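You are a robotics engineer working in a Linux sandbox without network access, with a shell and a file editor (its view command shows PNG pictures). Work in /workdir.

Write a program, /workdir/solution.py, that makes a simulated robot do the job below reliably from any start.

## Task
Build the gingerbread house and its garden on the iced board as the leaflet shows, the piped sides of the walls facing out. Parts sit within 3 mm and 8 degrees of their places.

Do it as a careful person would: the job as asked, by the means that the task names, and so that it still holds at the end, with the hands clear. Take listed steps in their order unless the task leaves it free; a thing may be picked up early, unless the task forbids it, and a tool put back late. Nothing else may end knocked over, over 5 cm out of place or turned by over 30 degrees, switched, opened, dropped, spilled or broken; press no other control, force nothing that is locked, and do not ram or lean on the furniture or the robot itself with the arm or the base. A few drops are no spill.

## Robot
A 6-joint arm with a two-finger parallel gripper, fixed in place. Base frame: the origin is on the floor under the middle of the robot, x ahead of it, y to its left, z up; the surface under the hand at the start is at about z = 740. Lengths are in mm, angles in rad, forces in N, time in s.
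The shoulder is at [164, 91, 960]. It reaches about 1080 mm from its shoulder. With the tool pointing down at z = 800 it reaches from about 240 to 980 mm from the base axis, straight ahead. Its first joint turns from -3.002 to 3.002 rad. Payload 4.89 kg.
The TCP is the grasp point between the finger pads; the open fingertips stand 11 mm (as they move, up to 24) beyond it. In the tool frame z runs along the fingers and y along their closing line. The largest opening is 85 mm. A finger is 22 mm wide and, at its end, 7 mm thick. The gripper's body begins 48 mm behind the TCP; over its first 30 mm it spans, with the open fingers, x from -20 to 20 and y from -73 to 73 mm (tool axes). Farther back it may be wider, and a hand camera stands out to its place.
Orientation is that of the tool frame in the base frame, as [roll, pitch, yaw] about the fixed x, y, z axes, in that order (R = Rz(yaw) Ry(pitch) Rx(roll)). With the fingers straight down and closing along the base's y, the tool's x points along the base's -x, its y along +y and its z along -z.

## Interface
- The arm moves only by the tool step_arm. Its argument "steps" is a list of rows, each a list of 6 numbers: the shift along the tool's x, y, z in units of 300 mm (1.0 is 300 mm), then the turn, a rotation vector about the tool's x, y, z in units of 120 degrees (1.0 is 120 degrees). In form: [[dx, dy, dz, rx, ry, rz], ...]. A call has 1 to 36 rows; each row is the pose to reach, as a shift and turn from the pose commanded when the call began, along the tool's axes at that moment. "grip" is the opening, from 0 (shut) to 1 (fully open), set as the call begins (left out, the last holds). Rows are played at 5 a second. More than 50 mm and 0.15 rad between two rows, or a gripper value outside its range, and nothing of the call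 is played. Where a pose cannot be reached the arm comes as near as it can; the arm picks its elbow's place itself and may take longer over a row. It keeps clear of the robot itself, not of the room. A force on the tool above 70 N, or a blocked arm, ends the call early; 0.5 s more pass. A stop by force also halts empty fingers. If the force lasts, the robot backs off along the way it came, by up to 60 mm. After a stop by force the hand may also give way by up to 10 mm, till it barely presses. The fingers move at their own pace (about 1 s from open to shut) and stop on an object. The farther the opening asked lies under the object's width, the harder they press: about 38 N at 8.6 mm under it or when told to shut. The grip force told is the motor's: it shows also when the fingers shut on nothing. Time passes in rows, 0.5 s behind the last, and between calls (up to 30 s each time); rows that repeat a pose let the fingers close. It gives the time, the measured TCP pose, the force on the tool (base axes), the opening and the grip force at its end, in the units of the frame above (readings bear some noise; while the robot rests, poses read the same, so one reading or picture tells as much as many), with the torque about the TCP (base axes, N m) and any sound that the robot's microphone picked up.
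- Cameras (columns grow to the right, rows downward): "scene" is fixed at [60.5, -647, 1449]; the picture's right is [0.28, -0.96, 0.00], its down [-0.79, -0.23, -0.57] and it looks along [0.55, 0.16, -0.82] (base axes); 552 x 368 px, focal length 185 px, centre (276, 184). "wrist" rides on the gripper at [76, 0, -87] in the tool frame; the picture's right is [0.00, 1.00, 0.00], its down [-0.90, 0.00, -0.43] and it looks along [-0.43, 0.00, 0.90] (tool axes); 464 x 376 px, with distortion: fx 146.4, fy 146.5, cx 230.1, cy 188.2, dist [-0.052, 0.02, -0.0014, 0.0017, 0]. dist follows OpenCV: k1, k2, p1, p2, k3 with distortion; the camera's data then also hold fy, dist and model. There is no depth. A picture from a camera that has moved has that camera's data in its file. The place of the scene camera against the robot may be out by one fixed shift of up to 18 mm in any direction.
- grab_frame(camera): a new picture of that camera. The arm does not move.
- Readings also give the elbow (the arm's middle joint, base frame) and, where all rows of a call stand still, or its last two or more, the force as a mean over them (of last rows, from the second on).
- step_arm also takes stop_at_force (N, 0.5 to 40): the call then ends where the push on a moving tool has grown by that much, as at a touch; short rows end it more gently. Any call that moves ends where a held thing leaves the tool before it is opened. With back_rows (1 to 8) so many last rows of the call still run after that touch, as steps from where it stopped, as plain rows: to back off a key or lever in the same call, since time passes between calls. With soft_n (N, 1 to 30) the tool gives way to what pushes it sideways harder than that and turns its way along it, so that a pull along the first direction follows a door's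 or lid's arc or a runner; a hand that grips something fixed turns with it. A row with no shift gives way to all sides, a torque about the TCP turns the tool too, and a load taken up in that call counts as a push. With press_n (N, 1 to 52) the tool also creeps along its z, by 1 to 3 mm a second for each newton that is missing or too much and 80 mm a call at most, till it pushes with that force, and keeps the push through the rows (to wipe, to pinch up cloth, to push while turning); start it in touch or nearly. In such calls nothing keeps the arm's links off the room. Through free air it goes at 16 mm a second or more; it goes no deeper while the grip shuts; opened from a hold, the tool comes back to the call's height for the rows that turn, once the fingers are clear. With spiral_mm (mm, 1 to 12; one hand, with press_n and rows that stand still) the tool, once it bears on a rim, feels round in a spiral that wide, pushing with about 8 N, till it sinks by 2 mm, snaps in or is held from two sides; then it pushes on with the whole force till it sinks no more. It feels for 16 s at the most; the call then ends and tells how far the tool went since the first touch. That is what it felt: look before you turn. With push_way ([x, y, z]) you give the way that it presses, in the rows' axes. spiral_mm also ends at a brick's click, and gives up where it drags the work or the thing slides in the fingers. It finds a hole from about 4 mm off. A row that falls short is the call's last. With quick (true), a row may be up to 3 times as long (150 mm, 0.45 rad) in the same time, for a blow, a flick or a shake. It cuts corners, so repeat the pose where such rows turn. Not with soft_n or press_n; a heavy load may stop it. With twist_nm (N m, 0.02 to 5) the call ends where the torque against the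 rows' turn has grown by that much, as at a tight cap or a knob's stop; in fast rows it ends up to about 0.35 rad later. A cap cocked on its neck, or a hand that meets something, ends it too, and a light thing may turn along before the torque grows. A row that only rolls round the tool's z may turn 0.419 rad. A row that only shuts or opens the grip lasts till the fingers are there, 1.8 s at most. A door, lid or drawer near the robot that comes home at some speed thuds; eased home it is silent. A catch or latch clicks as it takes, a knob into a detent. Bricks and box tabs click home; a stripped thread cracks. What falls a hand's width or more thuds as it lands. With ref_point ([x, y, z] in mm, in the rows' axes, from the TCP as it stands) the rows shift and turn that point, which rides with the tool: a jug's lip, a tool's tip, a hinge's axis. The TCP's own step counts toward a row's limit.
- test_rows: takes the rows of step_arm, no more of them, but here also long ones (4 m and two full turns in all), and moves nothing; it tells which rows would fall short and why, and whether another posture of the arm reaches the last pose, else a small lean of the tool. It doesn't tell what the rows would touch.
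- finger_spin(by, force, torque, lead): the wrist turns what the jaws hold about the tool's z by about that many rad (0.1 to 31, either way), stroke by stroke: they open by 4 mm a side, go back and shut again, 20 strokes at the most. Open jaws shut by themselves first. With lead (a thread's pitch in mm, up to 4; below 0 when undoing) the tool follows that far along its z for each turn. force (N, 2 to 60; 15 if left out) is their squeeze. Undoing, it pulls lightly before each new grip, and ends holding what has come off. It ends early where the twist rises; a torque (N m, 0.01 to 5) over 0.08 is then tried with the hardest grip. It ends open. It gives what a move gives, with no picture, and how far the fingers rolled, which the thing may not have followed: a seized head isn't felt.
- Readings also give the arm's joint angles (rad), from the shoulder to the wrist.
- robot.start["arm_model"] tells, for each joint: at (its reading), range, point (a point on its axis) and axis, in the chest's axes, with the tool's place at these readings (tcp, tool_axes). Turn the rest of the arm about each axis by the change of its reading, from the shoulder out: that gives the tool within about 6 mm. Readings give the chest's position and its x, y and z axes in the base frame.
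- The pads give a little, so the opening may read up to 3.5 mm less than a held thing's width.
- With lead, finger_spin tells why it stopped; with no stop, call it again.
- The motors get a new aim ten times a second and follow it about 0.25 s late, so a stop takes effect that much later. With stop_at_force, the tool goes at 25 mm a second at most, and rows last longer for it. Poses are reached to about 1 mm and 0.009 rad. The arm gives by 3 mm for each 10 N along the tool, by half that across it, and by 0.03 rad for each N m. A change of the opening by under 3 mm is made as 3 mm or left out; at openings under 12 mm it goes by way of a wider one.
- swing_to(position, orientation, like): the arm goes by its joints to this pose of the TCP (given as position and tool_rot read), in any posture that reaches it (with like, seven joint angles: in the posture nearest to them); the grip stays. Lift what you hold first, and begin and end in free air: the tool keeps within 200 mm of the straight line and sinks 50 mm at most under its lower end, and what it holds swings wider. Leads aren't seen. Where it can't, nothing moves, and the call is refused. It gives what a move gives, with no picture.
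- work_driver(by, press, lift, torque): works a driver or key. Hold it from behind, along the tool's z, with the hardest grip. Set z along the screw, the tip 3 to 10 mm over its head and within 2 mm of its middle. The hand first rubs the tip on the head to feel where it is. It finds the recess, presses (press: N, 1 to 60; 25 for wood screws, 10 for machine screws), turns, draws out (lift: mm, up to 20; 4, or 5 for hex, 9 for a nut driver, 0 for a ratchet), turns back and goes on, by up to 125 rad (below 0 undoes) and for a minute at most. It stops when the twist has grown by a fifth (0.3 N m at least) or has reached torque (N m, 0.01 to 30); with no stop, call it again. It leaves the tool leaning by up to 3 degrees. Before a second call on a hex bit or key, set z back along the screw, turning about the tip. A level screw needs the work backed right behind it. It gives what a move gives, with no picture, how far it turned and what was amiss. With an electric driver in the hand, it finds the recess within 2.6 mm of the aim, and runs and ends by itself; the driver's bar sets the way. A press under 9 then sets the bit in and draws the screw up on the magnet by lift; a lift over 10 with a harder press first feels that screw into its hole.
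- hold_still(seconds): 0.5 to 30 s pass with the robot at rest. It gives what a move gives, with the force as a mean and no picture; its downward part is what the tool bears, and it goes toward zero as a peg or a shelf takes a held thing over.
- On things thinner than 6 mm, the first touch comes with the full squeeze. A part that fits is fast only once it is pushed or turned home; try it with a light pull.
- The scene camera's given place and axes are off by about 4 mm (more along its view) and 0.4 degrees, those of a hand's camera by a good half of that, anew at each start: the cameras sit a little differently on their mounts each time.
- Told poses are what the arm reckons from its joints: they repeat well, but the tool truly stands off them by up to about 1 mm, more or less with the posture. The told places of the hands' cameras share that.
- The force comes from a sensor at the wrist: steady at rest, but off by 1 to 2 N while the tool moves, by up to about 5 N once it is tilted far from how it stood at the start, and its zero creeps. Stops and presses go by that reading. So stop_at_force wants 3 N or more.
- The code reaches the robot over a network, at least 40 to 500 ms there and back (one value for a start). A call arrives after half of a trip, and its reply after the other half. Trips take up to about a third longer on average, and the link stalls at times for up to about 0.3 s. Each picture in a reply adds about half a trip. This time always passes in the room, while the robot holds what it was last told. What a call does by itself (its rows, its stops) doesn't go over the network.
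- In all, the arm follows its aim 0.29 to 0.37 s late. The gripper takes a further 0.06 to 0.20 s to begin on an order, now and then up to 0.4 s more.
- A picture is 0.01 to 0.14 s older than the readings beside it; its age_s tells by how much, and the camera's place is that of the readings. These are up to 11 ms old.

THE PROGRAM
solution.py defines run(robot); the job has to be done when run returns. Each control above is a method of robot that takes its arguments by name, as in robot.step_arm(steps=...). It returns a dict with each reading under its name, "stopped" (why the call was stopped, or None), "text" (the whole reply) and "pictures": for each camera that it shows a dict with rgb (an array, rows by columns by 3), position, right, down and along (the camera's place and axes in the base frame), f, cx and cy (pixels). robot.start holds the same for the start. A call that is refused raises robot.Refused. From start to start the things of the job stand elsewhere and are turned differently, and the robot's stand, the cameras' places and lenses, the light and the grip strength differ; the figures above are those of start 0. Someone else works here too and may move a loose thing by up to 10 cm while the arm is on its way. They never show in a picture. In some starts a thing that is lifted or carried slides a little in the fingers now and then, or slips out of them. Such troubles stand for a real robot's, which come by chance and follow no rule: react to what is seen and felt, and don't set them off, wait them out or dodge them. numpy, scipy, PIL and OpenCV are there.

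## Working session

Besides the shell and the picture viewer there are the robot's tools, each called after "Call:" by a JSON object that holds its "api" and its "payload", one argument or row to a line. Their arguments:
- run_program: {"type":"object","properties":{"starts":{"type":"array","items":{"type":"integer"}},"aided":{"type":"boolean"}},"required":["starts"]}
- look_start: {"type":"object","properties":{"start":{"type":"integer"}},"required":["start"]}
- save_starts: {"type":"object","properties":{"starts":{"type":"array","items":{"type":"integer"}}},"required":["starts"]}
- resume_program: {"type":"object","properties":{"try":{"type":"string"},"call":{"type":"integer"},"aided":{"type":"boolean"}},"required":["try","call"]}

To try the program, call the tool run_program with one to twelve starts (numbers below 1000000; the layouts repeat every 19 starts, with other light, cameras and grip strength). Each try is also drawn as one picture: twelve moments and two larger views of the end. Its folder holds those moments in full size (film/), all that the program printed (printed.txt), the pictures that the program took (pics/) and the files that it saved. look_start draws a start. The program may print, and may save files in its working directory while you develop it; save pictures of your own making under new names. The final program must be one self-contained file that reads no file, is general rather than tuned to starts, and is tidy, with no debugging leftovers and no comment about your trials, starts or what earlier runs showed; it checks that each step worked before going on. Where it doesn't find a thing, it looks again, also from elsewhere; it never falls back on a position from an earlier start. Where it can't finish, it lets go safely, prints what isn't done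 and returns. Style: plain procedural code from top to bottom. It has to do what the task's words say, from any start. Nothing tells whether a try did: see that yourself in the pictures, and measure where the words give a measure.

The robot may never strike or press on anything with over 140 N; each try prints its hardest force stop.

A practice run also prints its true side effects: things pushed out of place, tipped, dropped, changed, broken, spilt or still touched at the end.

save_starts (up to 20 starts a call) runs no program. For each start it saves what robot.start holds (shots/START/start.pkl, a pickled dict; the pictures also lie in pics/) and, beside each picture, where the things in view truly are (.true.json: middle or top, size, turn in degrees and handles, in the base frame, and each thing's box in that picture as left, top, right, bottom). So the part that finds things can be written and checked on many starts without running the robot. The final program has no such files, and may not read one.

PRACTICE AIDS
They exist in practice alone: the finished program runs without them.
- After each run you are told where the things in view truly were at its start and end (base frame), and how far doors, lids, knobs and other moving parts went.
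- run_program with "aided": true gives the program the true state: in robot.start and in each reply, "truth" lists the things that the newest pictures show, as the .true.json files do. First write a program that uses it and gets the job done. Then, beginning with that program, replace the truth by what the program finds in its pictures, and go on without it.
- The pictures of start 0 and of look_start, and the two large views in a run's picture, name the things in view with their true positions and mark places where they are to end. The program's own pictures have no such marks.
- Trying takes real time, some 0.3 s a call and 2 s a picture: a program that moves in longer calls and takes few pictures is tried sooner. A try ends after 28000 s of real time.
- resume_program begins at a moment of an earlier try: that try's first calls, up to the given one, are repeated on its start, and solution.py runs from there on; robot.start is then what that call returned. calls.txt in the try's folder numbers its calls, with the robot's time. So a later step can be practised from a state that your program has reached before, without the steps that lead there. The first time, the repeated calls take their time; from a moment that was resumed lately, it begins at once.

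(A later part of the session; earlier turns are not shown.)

```bash
cd /workdir; ls; ls dev dev/src runs; wc -l dev/src/*.py; cat mk.sh; cat dev/src/a_model.py
```

```text
dev
m.png
m1.png
m2.png
mk.sh
pics
runs
shots
solution.py
start0
t1.py
t2.py
t3.py
t4.py
t5.py
t6.py
t7.py
t8.py
dev:
cal.py
cam.py
dbg.py
e1.py
e2.py
e3.py
e4.py
e5.py
e6.py
e7.py
e8.py
e9.py
ed.py
lib0.py
mont.py
off.py
src
t_board.py
t_chim.py
tr.py
x1.py

dev/src:
a_model.py
b_vision.py
c_arm.py
d_find.py
e_plan.py
f_do.py
g_run.py

runs:
002_start1
003_start0
004_start0
005_start18
006_start12
006_start18
006_start8
007_start18
008_start18
009_start18
010_start18
011_start18
012_start18
013_start1
014_start3
014_start6
014_start7
014_start8
015_start13
015_start15
015_start3
015_start7
015_start8
015_start9
016_start12
016_start8
  202 dev/src/a_model.py
  227 dev/src/b_vision.py
  196 dev/src/c_arm.py
  248 dev/src/d_find.py
  121 dev/src/e_plan.py
  104 dev/src/f_do.py
   66 dev/src/g_run.py
 1164 total
#!/bin/bash
# usage: mk.sh [extra.py]  -> development build of solution.py
cd /workdir; cat dev/src/[a-z]_*.py $1 dev/dbg.py > solution.py; python -c "import ast;ast.parse(open('solution.py').read())"
"""Builds the gingerbread house and its garden from the parts in the two racks.

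Lengths are in mm, angles in rad, poses are 4 x 4 matrices in the base frame.
A plate's own frame lies in the middle of its foot, z up, the piped side toward -y.
That of the chimney lies in its middle, that of a lollipop in its ball.
"""
from functools import lru_cache

import cv2
import numpy as np
from scipy.ndimage import gaussian_filter1d
from scipy.spatial.transform import Rotation

X, Y, Z = np.eye(3)
DEG = np.pi / 180
TABLE = 740.0
RACK_TOP, BOARD_TOP, SLOT_DEPTH = 14.0, 20.0, 10.0
RANDOM = np.random.default_rng(1)
WORLD = []
inv = np.linalg.inv


# ---------------------------------------------------------------- poses

def unit(v):
    return np.asarray(v, float) / np.linalg.norm(v)


def heading(angle):
    return np.array([np.cos(angle), np.sin(angle), 0.0])


def frame(position, axes):
    pose = np.eye(4)
    pose[:3, :3], pose[:3, 3] = axes, position
    return pose


def turned(axis, angle):
    return frame((0, 0, 0), Rotation.from_rotvec(np.asarray(axis) * angle).as_matrix())


def at(x=0.0, y=0.0, z=0.0, yaw=0.0):
    return frame((x, y, z), turned(Z, yaw)[:3, :3])


def raised(pose, height):
    return at(z=height) @ pose


def nudges(steps):
    """Poses from rows of a shift and a rotation vector."""
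    steps = np.atleast_2d(steps)
    poses = np.tile(np.eye(4), (len(steps), 1, 1))
    poses[:, :3, 3] = steps[:, :3]
    poses[:, :3, :3] = Rotation.from_rotvec(steps[:, 3:]).as_matrix()
    return poses


def difference(start, end):
    """Shift and rotation vector from one pose to another, in the first one's axes."""
    step = inv(start) @ end
    return np.r_[step[:3, 3], Rotation.from_matrix(step[:3, :3]).as_rotvec()]


def carry(pose, points):
    return np.asarray(points, float) @ pose[:3, :3].T + pose[:3, 3]


def pointing(position, z, x):
    z = unit(z)
    x = unit(x - z * (x @ z))
    return frame(position, np.column_stack([x, np.cross(z, x), z]))


# ---------------------------------------------------------------- shapes

BROWN, RED, PINK, GREEN, BLUE, GREY, WHITE, DARK = range(8)


def solid(vertices, faces, colour, core, spacing=4.0):
    """A closed mesh, with sample points along its outer edges."""
    vertices = np.asarray(vertices, float)
    normals = np.array([unit(np.cross(vertices[f], vertices[np.roll(f, -1)]).sum(0)) for f in faces])
    owner = {(a, b): k for k, f in enumerate(faces) for a, b in zip(f, np.roll(f, -1))}
    edges = []
    for (a, b), k in owner.items():
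        side, n1, n2 = vertices[b] - vertices[a], normals[k], normals[owner[b, a]]
        if a < b and np.cross(n1, n2) @ side > -1e-6:
            count = int(np.ceil(np.linalg.norm(side) / spacing))
            edges += [np.r_[vertices[a] + side * (i + 0.5) / count, side / count, n1, n2, colour, core]
                      for i in range(count)]
    return {'vertices': vertices, 'faces': faces, 'normals': normals, 'edges': np.array(edges), 'colour': colour}


def prism(half, thickness, colour, core=2.0, spacing=4.0):
    """A slab from the right half of its outline, given as x, z from the foot upward."""
    outline = list(half) + [(-x, z) for x, z in half[::-1] if x > 0]
    n = len(outline)
    vertices = [(x, y, z) for y in (-thickness / 2, thickness / 2) for x, z in outline]
    faces = [list(range(n)), list(range(2 * n - 1, n - 1, -1))]
    faces += [[i, i + n, (i + 1) % n + n, (i + 1) % n] for i in range(n)]
    return solid(vertices, faces, colour, core, spacing)


def block(width, depth, low, high, colour, core, spacing=4.0):
    return prism([(width / 2, low), (width / 2, high)], depth, colour, core, spacing)


def lathe(profile, colour, core, n=14):
    vertices = [heading(2 * np.pi * i / n) * r + Z * z for r, z in profile for i in range(n)]
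    faces = [list(range(n - 1, -1, -1)), list(range(len(vertices) - n, len(vertices)))]
    faces += [[k + i, k + (i + 1) % n, k + (i + 1) % n + n, k + i + n]
              for k in range(0, len(vertices) - n, n) for i in range(n)]
    return solid(vertices, faces, colour, core)


def slot(x, y, width, depth):
    corners = [(x + a * width / 2, y + b * depth / 2, BOARD_TOP) for a, b in ((-1, -1), (1, -1), (1, 1), (-1, 1))]
    return solid(corners, [[0, 1, 2, 3], [3, 2, 1, 0]], DARK, 2.0, 8.0)


def arc(radius, z, first, last, n):
    return [(radius * np.cos(a), z + radius * np.sin(a)) for a in np.linspace(first, last, n) * DEG]


GABLE = [(34.5, 0), (34.5, 28.5), (41.5, 28.5), (41.5, 0), (52, 0), (52, 32.5), (65.5, 48), (59.5, 53), (55, 47.3),
         (3.6, 90), (3.6, 79.5)]
PLATES = {
    'wall': ([(56, 0), (56, 66), (43.5, 66), (43.5, 38), (36.5, 38), (36.5, 66)], BROWN),
    'window gable': (GABLE, BROWN),
    'doorway gable': (arc(12, 27, 75, 0, 4) + [(12, 0)] + GABLE, BROWN),
    'door': ([(12, 0)] + arc(12, 38, 0, 78, 5), BROWN),
    'ridge': ([(58, 0), (58, 37), (10.5, 37), (10.5, 32)], BROWN),
    'forked tree': ([(15, 0), (15, 10), (30, 10), (21, 32), (23.5, 32), (15, 52), (17.5, 52), (9, 70), (3.5, 70),
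                     (3.5, 40)], GREEN),
    'pointed tree': ([(3.5, 30), (3.5, 0), (30, 0), (21, 22), (23.5, 22), (15, 42), (17.5, 42), (0, 80)], GREEN),
    'man': ([(12, 0), (12, 10), (14.5, 15), (9, 32), (9, 38.5), (19, 40), (21, 44.5), (16, 50.5)]
            + arc(10, 57.5, -40, 78, 6), BROWN),
    'snowman': ([(10, 0)] + arc(14.5, 25, -46, 68, 7) + arc(10, 48, -50, 45, 5) + [(7, 63)], WHITE),
    'fence': ([(40, 0), (40, 31), (34, 38), (28, 31), (28, 25), (23, 25), (23, 31), (17, 38), (11, 31), (11, 25),
               (6, 25), (6, 31), (0, 38)], BROWN),
}
BOARD_SLOTS = [(-38, 50, 7, 113), (38, 50, 7, 113), (-110, 60, 31, 7), (110, 60, 31, 7), (19, -14, 7, 25),
               (-75, -45, 25, 7), (62, -45, 25, 7), (112, -30, 21, 7), (-95, -100, 81, 7), (95, -100, 81, 7),
               (-26, -100, 5, 5), (26, -100, 5, 5)]
SHAPES = {name: [prism(half, 6, colour)] for name, (half, colour) in PLATES.items()}
SHAPES.update({
    'roof': [block(116, 66, 0, 6, BROWN, 6), lathe([(9, 6), (9, 15), (7.5, 19), (5, 21)], RED, 5)],
    'chimney': [prism([(3.5, -7.5), (3.5, -14.5), (5.5, -17.5), (10, -17.5), (10, 13.5)], 18, BROWN, 3, 3.0),
                block(22, 20, 13.5, 17.5, WHITE, 2, 3.0)],
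    'lollipop': [lathe(arc(9, 0, -78, 78, 8), PINK, 5), lathe([(2, -41), (2, -9)], WHITE, 2, 8)],
    'board': [block(300, 240, 0, BOARD_TOP, WHITE, 40, 20.0), block(320, 260, 0, 4, WHITE, 40, 400.0)],
    'grey rack': [block(260, 300, 0, RACK_TOP, GREY, 15, 12.0)],
    'blue rack': [block(260, 300, 0, RACK_TOP, BLUE, 15, 12.0)],
})
SLOT_EDGES = np.vstack([slot(*place)['edges'] for place in BOARD_SLOTS])

# Where each plate stands in its rack.
SHARED_SLOTS = {'wall': (55, 55), 'fence': (65, 0), 'man': (-35, 0), 'pointed tree': (-85, 55), 'forked tree': (-85, 115)}
RACK_SLOTS = {
    'grey rack': {**SHARED_SLOTS, 'window gable': (50, 115), 'ridge': (55, -50), 'snowman': (-100, 0)},
    'blue rack': {**{name: (-x, y) for name, (x, y) in SHARED_SLOTS.items()}, 'doorway gable': (-50, 115), 'door': (100, 0)},
}
HOLES = {'grey rack': [(-85, -110, RACK_TOP - SLOT_DEPTH)], 'blue rack': [(85, -110, RACK_TOP - SLOT_DEPTH)],
         'board': [(x, -100, BOARD_TOP - SLOT_DEPTH) for x in (-26, 26)]}


def new_thing(name, pose, base=None):
    """Enters a thing into the world. With a base, it moves along with that rack or board."""
    thing = {'name': name, 'pose': pose, 'base': base, 'solids': SHAPES[name],
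             'edges': np.vstack([s['edges'] for s in SHAPES[name]])}
    WORLD.append(thing)
    return thing


def forget(thing):
    WORLD[:] = [other for other in WORLD if other is not thing and other['base'] is not thing]


def riders(base):
    return [thing for thing in WORLD if thing['base'] is base]


def put(thing, pose):
    step = pose @ inv(thing['pose'])
    for rider in riders(thing):
        rider['pose'] = step @ rider['pose']
    thing['pose'] = pose


def edges_with_riders(base):
    """Edge samples of a rack or the board and of all that stands in it, in its own frame."""
    rows = [base['edges']]
    for rider in riders(base):
        pose, edges = inv(base['pose']) @ rider['pose'], rider['edges'].copy()
        edges[:, :12] = (edges[:, :12].reshape(-1, 3) @ pose[:3, :3].T).reshape(-1, 12)
        edges[:, :3] += pose[:3, 3]
        rows.append(edges)
    return np.vstack(rows)
```

```bash
cd /workdir; cat dev/src/b_vision.py dev/src/c_arm.py
```

```text
# ---------------------------------------------------------------- pictures

EYE = {'mount': np.eye(4), 'white': np.array([1.0, 0.9, 0.8])}


def ramp(value, zero, one):
    return np.clip((value - zero) / (one - zero), 0, 1)


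def colour_maps(rgb):
    """How much each pixel looks like each of the colours."""
    r, g, b = np.log(np.maximum(cv2.GaussianBlur(rgb, (0, 0), 0.6), 0) / EYE['white'] + 4).transpose(2, 0, 1)
    warm, yellow, light = r - g, g - b, np.minimum(np.minimum(r, g), b) / 0.4
    return np.array([
        ramp(warm, 0.28, 0.38) * ramp(warm, 1.2, 0.9) * ramp(yellow, 0.1, 0.3),
        ramp(warm, 0.8, 1.2) * ramp(yellow, -0.3, -0.1),
        ramp(warm, 0.5, 1.0) * ramp(yellow, 0.0, -0.25),
        ramp(warm, -0.1, -0.3) * ramp(yellow, 0.12, 0.3),
        ramp(warm, -0.05, -0.17) * ramp(yellow, 0.0, -0.1),
        ramp(abs(warm), 0.2, 0.08) * ramp(abs(yellow), 0.3, 0.14),
        light, -light], np.float32)


def make_view(picture):
    """A picture freed of distortion, with its camera and a mask of what the fingers leave open."""
    rgb = picture['rgb'].astype(np.float32)
    lens = np.array([[picture['f'], 0, picture['cx']], [0, picture.get('fy', picture['f']), picture['cy']], [0, 0, 1]])
    hidden = np.ones(rgb.shape[:2], np.uint8)
    hidden[3:-3, 3:-3] = 0
    on_hand = 'dist' in picture
    if on_hand:
        grid = cv2.initUndistortRectifyMap(lens, np.array(picture['dist'], float), None, lens, rgb.shape[1::-1], cv2.CV_32FC1)
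        rgb = cv2.remap(rgb, *grid, cv2.INTER_CUBIC, borderMode=cv2.BORDER_REPLICATE)
        hidden = cv2.remap(hidden, *grid, cv2.INTER_NEAREST, borderValue=1) | hidden
        black = (cv2.blur(rgb, (3, 3)).max(2) < 50).astype(np.uint8)
        black[:int(picture['cy']) + 8] = 0
        hidden |= cv2.dilate(black, np.ones((7, 7), np.uint8))
        hidden[int(picture['cy']) + 90:] = 1
    axes = np.column_stack([picture['right'], picture['down'], picture['along']])
    return {'rgb': rgb, 'maps': colour_maps(rgb), 'open': hidden == 0, 'lens': lens, 'on_hand': on_hand,
            'told': frame(picture['position'], Rotation.from_matrix(axes).as_matrix())}


def camera(view):
    return view['told'] @ EYE['mount'] if view['on_hand'] else view['told']


def pixels(view, points):
    """Pixel places of points that are given in the camera's frame."""
    lens = view['lens']
    return points[..., :2] / np.maximum(points[..., 2:], 1.0) * lens.diagonal()[:2] + lens[:2, 2]


def project(view, points):
    return pixels(view, carry(inv(camera(view)), points))


def at_height(view, pixel, z):
    """The point at height z that a pixel shows."""
    eye = camera(view)
    ray = eye[:3, :3] @ inv(view['lens']) @ np.r_[pixel, 1]
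    return eye[:3, 3] + ray * (z - eye[2, 3]) / min(ray[2], -1e-3)


def index(view, places):
    height, width = view['open'].shape
    return (np.clip(places[..., 1] + 0.5, 0, height - 1).astype(int), np.clip(places[..., 0] + 0.5, 0, width - 1).astype(int))


def in_front(corners):
    """The part of a polygon that lies in front of the camera."""
    if corners[:, 2].min() > 10:
        return corners
    kept = []
    for a, b in zip(corners, np.roll(corners, -1, 0)):
        if a[2] > 10:
            kept.append(a)
        if (a[2] > 10) != (b[2] > 10):
            kept.append(a + (b - a) * (10 - a[2]) / (b[2] - a[2]))
    return np.array(kept).reshape(-1, 3)


def render(view, things):
    """The depth and the colour (-1 for none) that these things give each pixel."""
    height, width = view['open'].shape
    nearness, colour = np.full((height, width), 1e-4), np.full((height, width), -1)
    for thing in things:
        pose = inv(camera(view)) @ thing['pose']
        for body in thing['solids']:
            vertices, normals = carry(pose, body['vertices']), body['normals'] @ pose[:3, :3].T
            for face, normal in zip(body['faces'], normals):
                offset = normal @ vertices[face[0]]
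                corners = in_front(vertices[face]) if offset < -1e-3 else []
                if len(corners) < 3:
                    continue
                places = pixels(view, corners)
                u0, v0 = np.maximum(places.min(0), 0).astype(int)
                u1, v1 = np.minimum(places.max(0) + 2, (width, height)).astype(int)
                if u1 <= u0 or v1 <= v0:
                    continue
                mask = np.zeros((v1 - v0, u1 - u0), np.uint8)
                cv2.fillPoly(mask, [np.round((places - (u0, v0)) * 16).astype(np.int32)], 1, shift=4)
                a, b, c = normal @ inv(view['lens']) / offset
                near = np.clip(a * np.arange(u0, u1) + b * np.arange(v0, v1)[:, None] + c,
                               1 / corners[:, 2].max(), 1 / corners[:, 2].min())
                wins = (mask > 0) & (near > nearness[v0:v1, u0:u1])
                nearness[v0:v1, u0:u1][wins] = near[wins]
                colour[v0:v1, u0:u1][wins] = body['colour']
    return 1 / nearness, colour


def outline(edges, view, poses):
    """For each pose: the edge samples' pixels, outward normals, lengths (0 off the silhouette) and depths."""
    poses = (inv(camera(view)) @ poses).astype(np.float32)
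    edges = edges.astype(np.float32)
    axes, origin = poses[:, :3, :3].transpose(0, 2, 1), poses[:, None, :3, 3]
    points = edges[:, :3] @ axes + origin
    eye = -(axes @ origin.transpose(0, 2, 1))[..., 0]
    facing = [eye @ n.T > (n * edges[:, :3]).sum(1) for n in (edges[:, 6:9], edges[:, 9:12])]
    sign = (facing[0].astype(np.float32) - facing[1]) * (points[..., 2] > 15)
    places = pixels(view, points)
    along = pixels(view, points + edges[:, 3:6] @ axes) - places
    length = np.hypot(along[..., 0], along[..., 1]) + 1e-6
    normals = along[..., ::-1] * (-1, 1) * (sign / length)[..., None]
    return places, normals, length * abs(sign), np.maximum(points[..., 2], 15)


def likeness(edges, views, poses, probe):
    """For each pose, how well the silhouette parts the thing's colour from other colours (-1 to 1)."""
    colours, scores = edges[:, 12].astype(int), []
    for batch in np.array_split(poses, len(poses) * len(edges) // 200000 + 1):
        gain, total = 0.0, 15.0
        for view in views:
            places, normals, length, depth = outline(edges, view, batch)
            scale = view['lens'][0, 0] / depth
            inner = index(view, places - normals * np.maximum(scale * np.minimum(probe, edges[:, 13]), 1.0)[..., None])
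            outer = index(view, places + normals * np.maximum(scale * probe, 2.0)[..., None])
            step = np.clip(view['maps'][(colours, *inner)] - view['maps'][(colours, *outer)], -1, 1)
            seen = view['open'][inner] & view['open'][outer]
            gain = gain + (step * length * seen).sum(1)
            total = total + (length * np.where(seen, 1, 0.3)).sum(1)
        scores.append(gain / total)
    return np.concatenate(scores)


def search(edges, views, poses, spread, probe, keep=30):
    """Climbs from the best of many poses to the one that fits the views best. Gives it and its likeness."""
    few = edges[RANDOM.permutation(len(edges))[:max(150, 6000000 // len(poses))]]
    poses = poses[np.argsort(-likeness(few, views, poses, probe))[:keep]]
    for shrink in 0.7 ** np.arange(8):
        steps = RANDOM.normal(size=(len(poses), 30, 6)) * spread * shrink
        steps[:, 0] = 0
        tried = poses[:, None] @ nudges(steps.reshape(-1, 6)).reshape(len(poses), -1, 4, 4)
        scores = likeness(edges, views, tried.reshape(-1, 4, 4), max(probe * shrink, 2.0)).reshape(len(poses), -1)
        order = np.argsort(-scores.max(1))[:max(4, int(len(poses) * 0.7))]
        poses = tried[order, scores.argmax(1)[order]]
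    return poses[0], scores.max()


def match_edges(thing, edges, view, reach):
    """Finds, across each visible piece of the silhouette, the edge in the picture."""
    places, normals, length, depth = (a[0] for a in outline(edges, view, thing['pose'][None]))
    distance, behind = render(view, WORLD)
    colours = edges[:, 12].astype(int)
    inner, outer = index(view, places - normals), index(view, places + 2 * normals)
    slack = np.where(colours == DARK, 6, 4)
    seen = ((length > 0.7) & view['open'][inner] & view['open'][outer] & (behind[outer] != colours)
            & (distance[outer] > depth - slack) & (distance[inner] > depth - 12)
            & ((behind[inner] == colours) | (colours == DARK)))
    if not seen.any():
        return np.zeros((0, 3)), np.zeros((0, 2)), np.zeros((0, 2)), np.zeros(0), 0.0
    places, normals, length, colours = places[seen], normals[seen], length[seen], colours[seen]
    offsets = np.arange(-reach - 2, reach + 2.1, 0.25)
    sideways = normals[:, ::-1] * (1, -1) * np.minimum(length, 8)[:, None]
    grid = places[:, None] + normals[:, None] * offsets[:, None]
    profile = np.mean([cv2.remap(view['rgb'], (grid + sideways[:, None] * k).astype(np.float32), None, cv2.INTER_LINEAR)
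                       for k in (-0.3, -0.1, 0.1, 0.3)], 0)
    slope = 4 * np.linalg.norm(gaussian_filter1d(profile, 2.5, axis=1, order=1), axis=2)
    kind = view['maps'][(colours[:, None], *index(view, grid))]
    contrast = np.clip(kind[:, 1:-15] - kind[:, 15:-1], 0, 1)
    before, middle, after = slope[:, 7:-9], slope[:, 8:-8], slope[:, 9:-7]
    merit = (middle > before) * (middle >= after) * contrast * np.sqrt(middle) / (1 + (offsets[8:-8] / reach) ** 2)
    best = np.arange(len(places)), merit.argmax(1)
    found = (merit[best] > 0) & (contrast[best] > 0.3) & (middle[best] > 4)
    bend = np.minimum(before[best] - 2 * middle[best] + after[best], -1e-6)
    offset = offsets[8:-8][best[1]] + 0.125 * (before[best] - after[best]) / bend
    weight = np.minimum(length, 8) * ramp(contrast[best], 0, 0.7) * ramp(middle[best], 0, 10)
    return (edges[seen, :3][found], (places + normals * offset[:, None])[found], normals[found], weight[found],
            np.minimum(length, 8).sum())


def refine(thing, views, sigma, edges=None, reaches=(3, 2, 1.5), calibrate=False):
    """Fits a thing's pose to the edges in the views; sigma says how far it may be from the present one.

    With calibrate, the hand camera's mount is fitted along. Gives the share of the outline that was found.
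    """
    edges = thing['edges'] if edges is None else edges
    first, share = thing['pose'], 0.0
    stiffness = 1 / np.r_[sigma, np.array([4, 4, 4, 0.01, 0.01, 0.01]) * (1 if calibrate else 1e-4), 0.15] ** 2
    mount, swell = EYE['mount'], 0.0
    for reach in reaches:
        matches = [match_edges(thing, edges, view, reach) for view in views]
        for _ in range(4):
            system = np.diag(stiffness)
            pull = -stiffness * np.r_[difference(first, thing['pose']), difference(mount, EYE['mount']), swell]
            found = 0.0
            for view, (points, targets, normals, weight, _) in zip(views, matches):
                pose = inv(camera(view)) @ thing['pose']
                seen = carry(pose, points)
                miss = ((pixels(view, seen) - targets) * normals).sum(1) + swell
                way = normals * view['lens'].diagonal()[:2] / seen[:, 2:]
                way = np.c_[way, -(way * seen[:, :2]).sum(1) / seen[:, 2]]
                own = way @ pose[:3, :3]
                slopes = np.c_[own, np.cross(points, own), -way, -np.cross(seen, way), np.ones(len(miss))]
                trust = weight / (1 + (miss / (0.25 * reach)) ** 2)
                system += slopes.T @ (slopes * trust[:, None])
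                pull -= slopes.T @ (trust * miss)
                found += (weight * (abs(miss) < 0.8)).sum()
            step = np.linalg.solve(system, pull)
            put(thing, thing['pose'] @ nudges(step[:6])[0])
            swell += step[12]
            if calibrate:
                EYE['mount'] = EYE['mount'] @ nudges(step[6:12])[0]
        share = found / (sum(match[4] for match in matches) + 20)
    return share


# ---------------------------------------------------------------- the arm

SHOULDER = np.array([60.0, 0.0, 960.0])
CAMERA_ON_HAND = np.array([76.0, 0.0, -87.0])
TIP = 24.0
ARM = {}


class Failed(Exception):
    """A step could not be done."""


def wrist(position, z):
    """The tool's x at which the last joint ends, how far the arm is stretched, and the wrist's radius."""
    centre = position - 242 * z - SHOULDER
    radius = np.hypot(centre[0], centre[1])
    side = heading(np.arctan2(centre[1], centre[0]) - np.arcsin(134 / max(radius, 135)) + np.pi / 2)
    out = unit(np.cross(z, side))
    return out, np.linalg.norm(centre - 134 * side - 100 * out), radius


def roll_of(pose):
    out = wrist(pose[:3, 3], pose[:3, 2])[0]
    return np.arctan2(np.cross(out, pose[:3, 2]) @ pose[:3, 0], out @ pose[:3, 0]) % (2 * np.pi)


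def reachable(pose):
    _, stretch, radius = wrist(pose[:3, 3], pose[:3, 2])
    return stretch < 805 and radius > 260 and abs(roll_of(pose) - np.pi) < 166 * DEG and pose[2, 2] < -0.4


def between(start, end, step):
    """Rows from one pose to another: the TCP goes straight, and the last joint stays within its range."""
    rolls = roll_of(start), roll_of(end)

    def part_way(share):
        position = start[:3, 3] + (end[:3, 3] - start[:3, 3]) * share
        z = unit(start[:3, 2] + (end[:3, 2] - start[:3, 2]) * share)
        out, roll = wrist(position, z)[0], rolls[0] + (rolls[1] - rolls[0]) * share
        return pointing(position, z, np.cos(roll) * out + np.sin(roll) * np.cross(out, z))

    marks = [part_way(share) for share in np.linspace(0, 1, 9)]
    turn = 8 * max(np.linalg.norm(difference(a, b)[3:]) for a, b in zip(marks, marks[1:]))
    count = max(1, int(np.ceil(max(np.linalg.norm(end[:3, 3] - start[:3, 3]) / step, turn / 0.135))))
    return [part_way((k + 1) / count) for k in range(count)]


def take_reading(reply, anew=False):
    """Notes the readings. With anew, the commanded pose is known to be the measured one."""
    ARM['pose'] = frame(reply['position'], Rotation.from_euler('xyz', reply['tool_rot']).as_matrix())
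    ARM['force'], ARM['opening'] = np.array(reply['force'], float), reply['opening']
    if anew:
        ARM['aim'], ARM['doubt'] = ARM['pose'], np.diag([0.3, 0.3, 0.3, 0.002, 0.002, 0.002]) ** 2


def track_aim(aim, free):
    """Keeps the estimate of the commanded pose, from which all rows count, true to the readings in free air."""
    step = inv(ARM['aim']) @ aim
    back = step[:3, :3].T
    lever = np.block([[back, -back @ np.cross(np.eye(3), step[:3, 3])], [np.zeros((3, 3)), back]])
    doubt = lever @ ARM['doubt'] @ lever.T + np.diag([0.04, 0.04, 0.04, 1e-4, 1e-4, 1e-4]) ** 2
    if free:
        gain = doubt @ inv(doubt + np.diag([0.5, 0.5, 0.5, 0.004, 0.004, 0.004]) ** 2)
        aim, doubt = aim @ nudges(gain @ difference(aim, ARM['pose']))[0], doubt - gain @ doubt
    ARM['aim'], ARM['doubt'] = aim, doubt


def play(robot, poses, free=False, **options):
    """Plays poses as rows. Tells whether all were played."""
    for first in range(0, len(poses), 36):
        batch = poses[first:first + 36]
        rows = [(difference(ARM['aim'], pose) / ([300] * 3 + [120 * DEG] * 3)).tolist() for pose in batch]
        reply = robot.step_arm(steps=rows, **options)
        take_reading(reply)
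        miss = difference(batch[-1], ARM['pose'])
        if reply['stopped'] or np.linalg.norm(miss[:3]) > (4 if free else 12) or np.linalg.norm(miss[3:]) > 0.08:
            take_reading(reply, anew=True)
            return False
        track_aim(batch[-1], free and first + 36 >= len(poses))
    return True


def move(robot, *targets, step=45.0, rest=1, free=True, **options):
    poses = []
    for target in targets:
        poses += between(poses[-1] if poses else ARM['aim'], target, step)
    return play(robot, poses + poses[-1:] * rest, free, **options)


def set_fingers(robot, opening):
    play(robot, [ARM['aim']] * 3, grip=opening / 85)


@lru_cache(maxsize=None)
def hand_points(opening):
    """Points on the skin of the fingers, the gripper, its camera and the wrist, in the tool's frame."""
    half = opening / 2
    tip = TIP - 57.15 * (1 - np.sqrt(1 - (half / 57.15 - 0.087) ** 2))
    sections = [(z, 11, half, half + 7 + (tip - z) * 0.12) for z in tip - np.array([0, 3, 7, 12, 18, 26, 36])]
    sections += [(z, 20, 0, min(73, half + y)) for z, y in ((-22, 26), (-34, 36), (-48, 48), (-62, 62), (-78, 66))]
    points = [(x, side * y, z) for z, width, near, far in sections for side in (-1, 1)
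              for x in np.linspace(-width, width, 5) for y in np.linspace(near, far, 3 + int(far - near) // 12)]
    points += [heading(a) * r + Z * z for z, r in ((-80, 40), (-100, 42), (-125, 42), (-150, 45), (-190, 50), (-242, 65))
               for a in np.arange(12) * 30 * DEG]
    points += [CAMERA_ON_HAND + (x, y, z) for x in (-30, -5, 18) for y in (-22, 0, 22) for z in (-30, 8)]
    return np.array(points)


def corners_of(thing):
    return np.vstack([body['vertices'] for body in thing['solids']])


def distance_from(bodies, points):
    """The least distance of these points from the boxes around the bodies, negative inside."""
    least = np.inf
    for body in bodies:
        beyond = np.maximum(body['vertices'].min(0) - points, points - body['vertices'].max(0))
        least = min(least, (np.linalg.norm(np.maximum(beyond, 0), axis=1) + np.minimum(beyond.max(1), 0)).min())
    return least


def clearance(points, ignore=None):
    """The least distance of these points from the table and from the boxes around all things."""
    least = points[:, 2].min() - TABLE
    for thing in WORLD:
        if thing is not ignore:
            least = min(least, distance_from(thing['solids'], carry(inv(thing['pose']), points)))
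    return least


def travel_height(start, end, held, grip):
    """The TCP height at which the hand and what it holds pass over everything on the way."""
    points = hand_points(ARM['opening'])
    if held:
        points = np.vstack([points, carry(grip, corners_of(held))])
    hang = -min((points @ pose[2, :3]).min() for pose in (start, (start + end) / 2, end))
    way = np.linspace(start[:2, 3], end[:2, 3], 30)
    top = TABLE + BOARD_TOP
    for thing in WORLD:
        corners = carry(thing['pose'], corners_of(thing))
        if thing is not held and np.linalg.norm(corners[:, None, :2] - way, axis=2).min() < 125:
            top = max(top, corners[:, 2].max())
    return top + hang + 15


def overhead(pose, height):
    """The pose lifted to that height, drawn in toward the robot where the arm is too short for it."""
    pose = raised(pose, max(0, height - pose[2, 3]))
    while wrist(pose[:3, 3], pose[:3, 2])[1] > 808:
        pose = at(*unit((SHOULDER - pose[:3, 3]) * (1, 1, 0)) * 4) @ pose
    return pose


def travel(robot, target, held=None, grip=None, rest=1, **options):
    """Goes up, across and down to a pose in free air."""
    height = travel_height(ARM['aim'], target, held, grip)
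    stops = [overhead(ARM['aim'], height), overhead(target, height), target]
    stops = [stop for k, stop in enumerate(stops)
             if k == 2 or np.linalg.norm(stop[:3, 3] - (target if k else ARM['aim'])[:3, 3]) > 1]
    return move(robot, *stops, rest=rest, **options)


def snap(robot):
    return make_view(robot.grab_frame(camera='wrist')['pictures']['wrist'])


def viewpoint(eye, azimuth):
    """A pose that has the camera at eye, looking down, on that side of the tool or as near to it as can be reached."""
    outward = unit((eye - SHOULDER) * (1, 1, 0))
    for pull in range(0, 500, 30):
        for lean in (0, 0.2):
            for change in (0, 180, 25, -25, 155, -155, 55, -55, 90, -90):
                pose = pointing((0, 0, 0), outward * lean - Z, heading(azimuth + change * DEG))
                pose[:3, 3] = eye - outward * pull * np.sign((eye - SHOULDER) @ outward - 550) - pose[:3, :3] @ CAMERA_ON_HAND
                while reachable(pose):
                    if clearance(carry(pose, hand_points(ARM['opening']))) > 12:
                        return pose
                    pose = raised(pose, 10)
    raise Failed('a place to look from is out of reach')


def look(robot, eye, azimuth, **options):
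    target = viewpoint(eye, azimuth)
    if not travel(robot, target, rest=2, **options) and not travel(robot, target, rest=2, **options):
        raise Failed('the arm is blocked')
    return snap(robot)


def yaw_of(pose):
    return np.arctan2(pose[1, 0], pose[0, 0])


def bearing(point):
    return np.arctan2(point[1] - SHOULDER[1], point[0] - SHOULDER[0])
```

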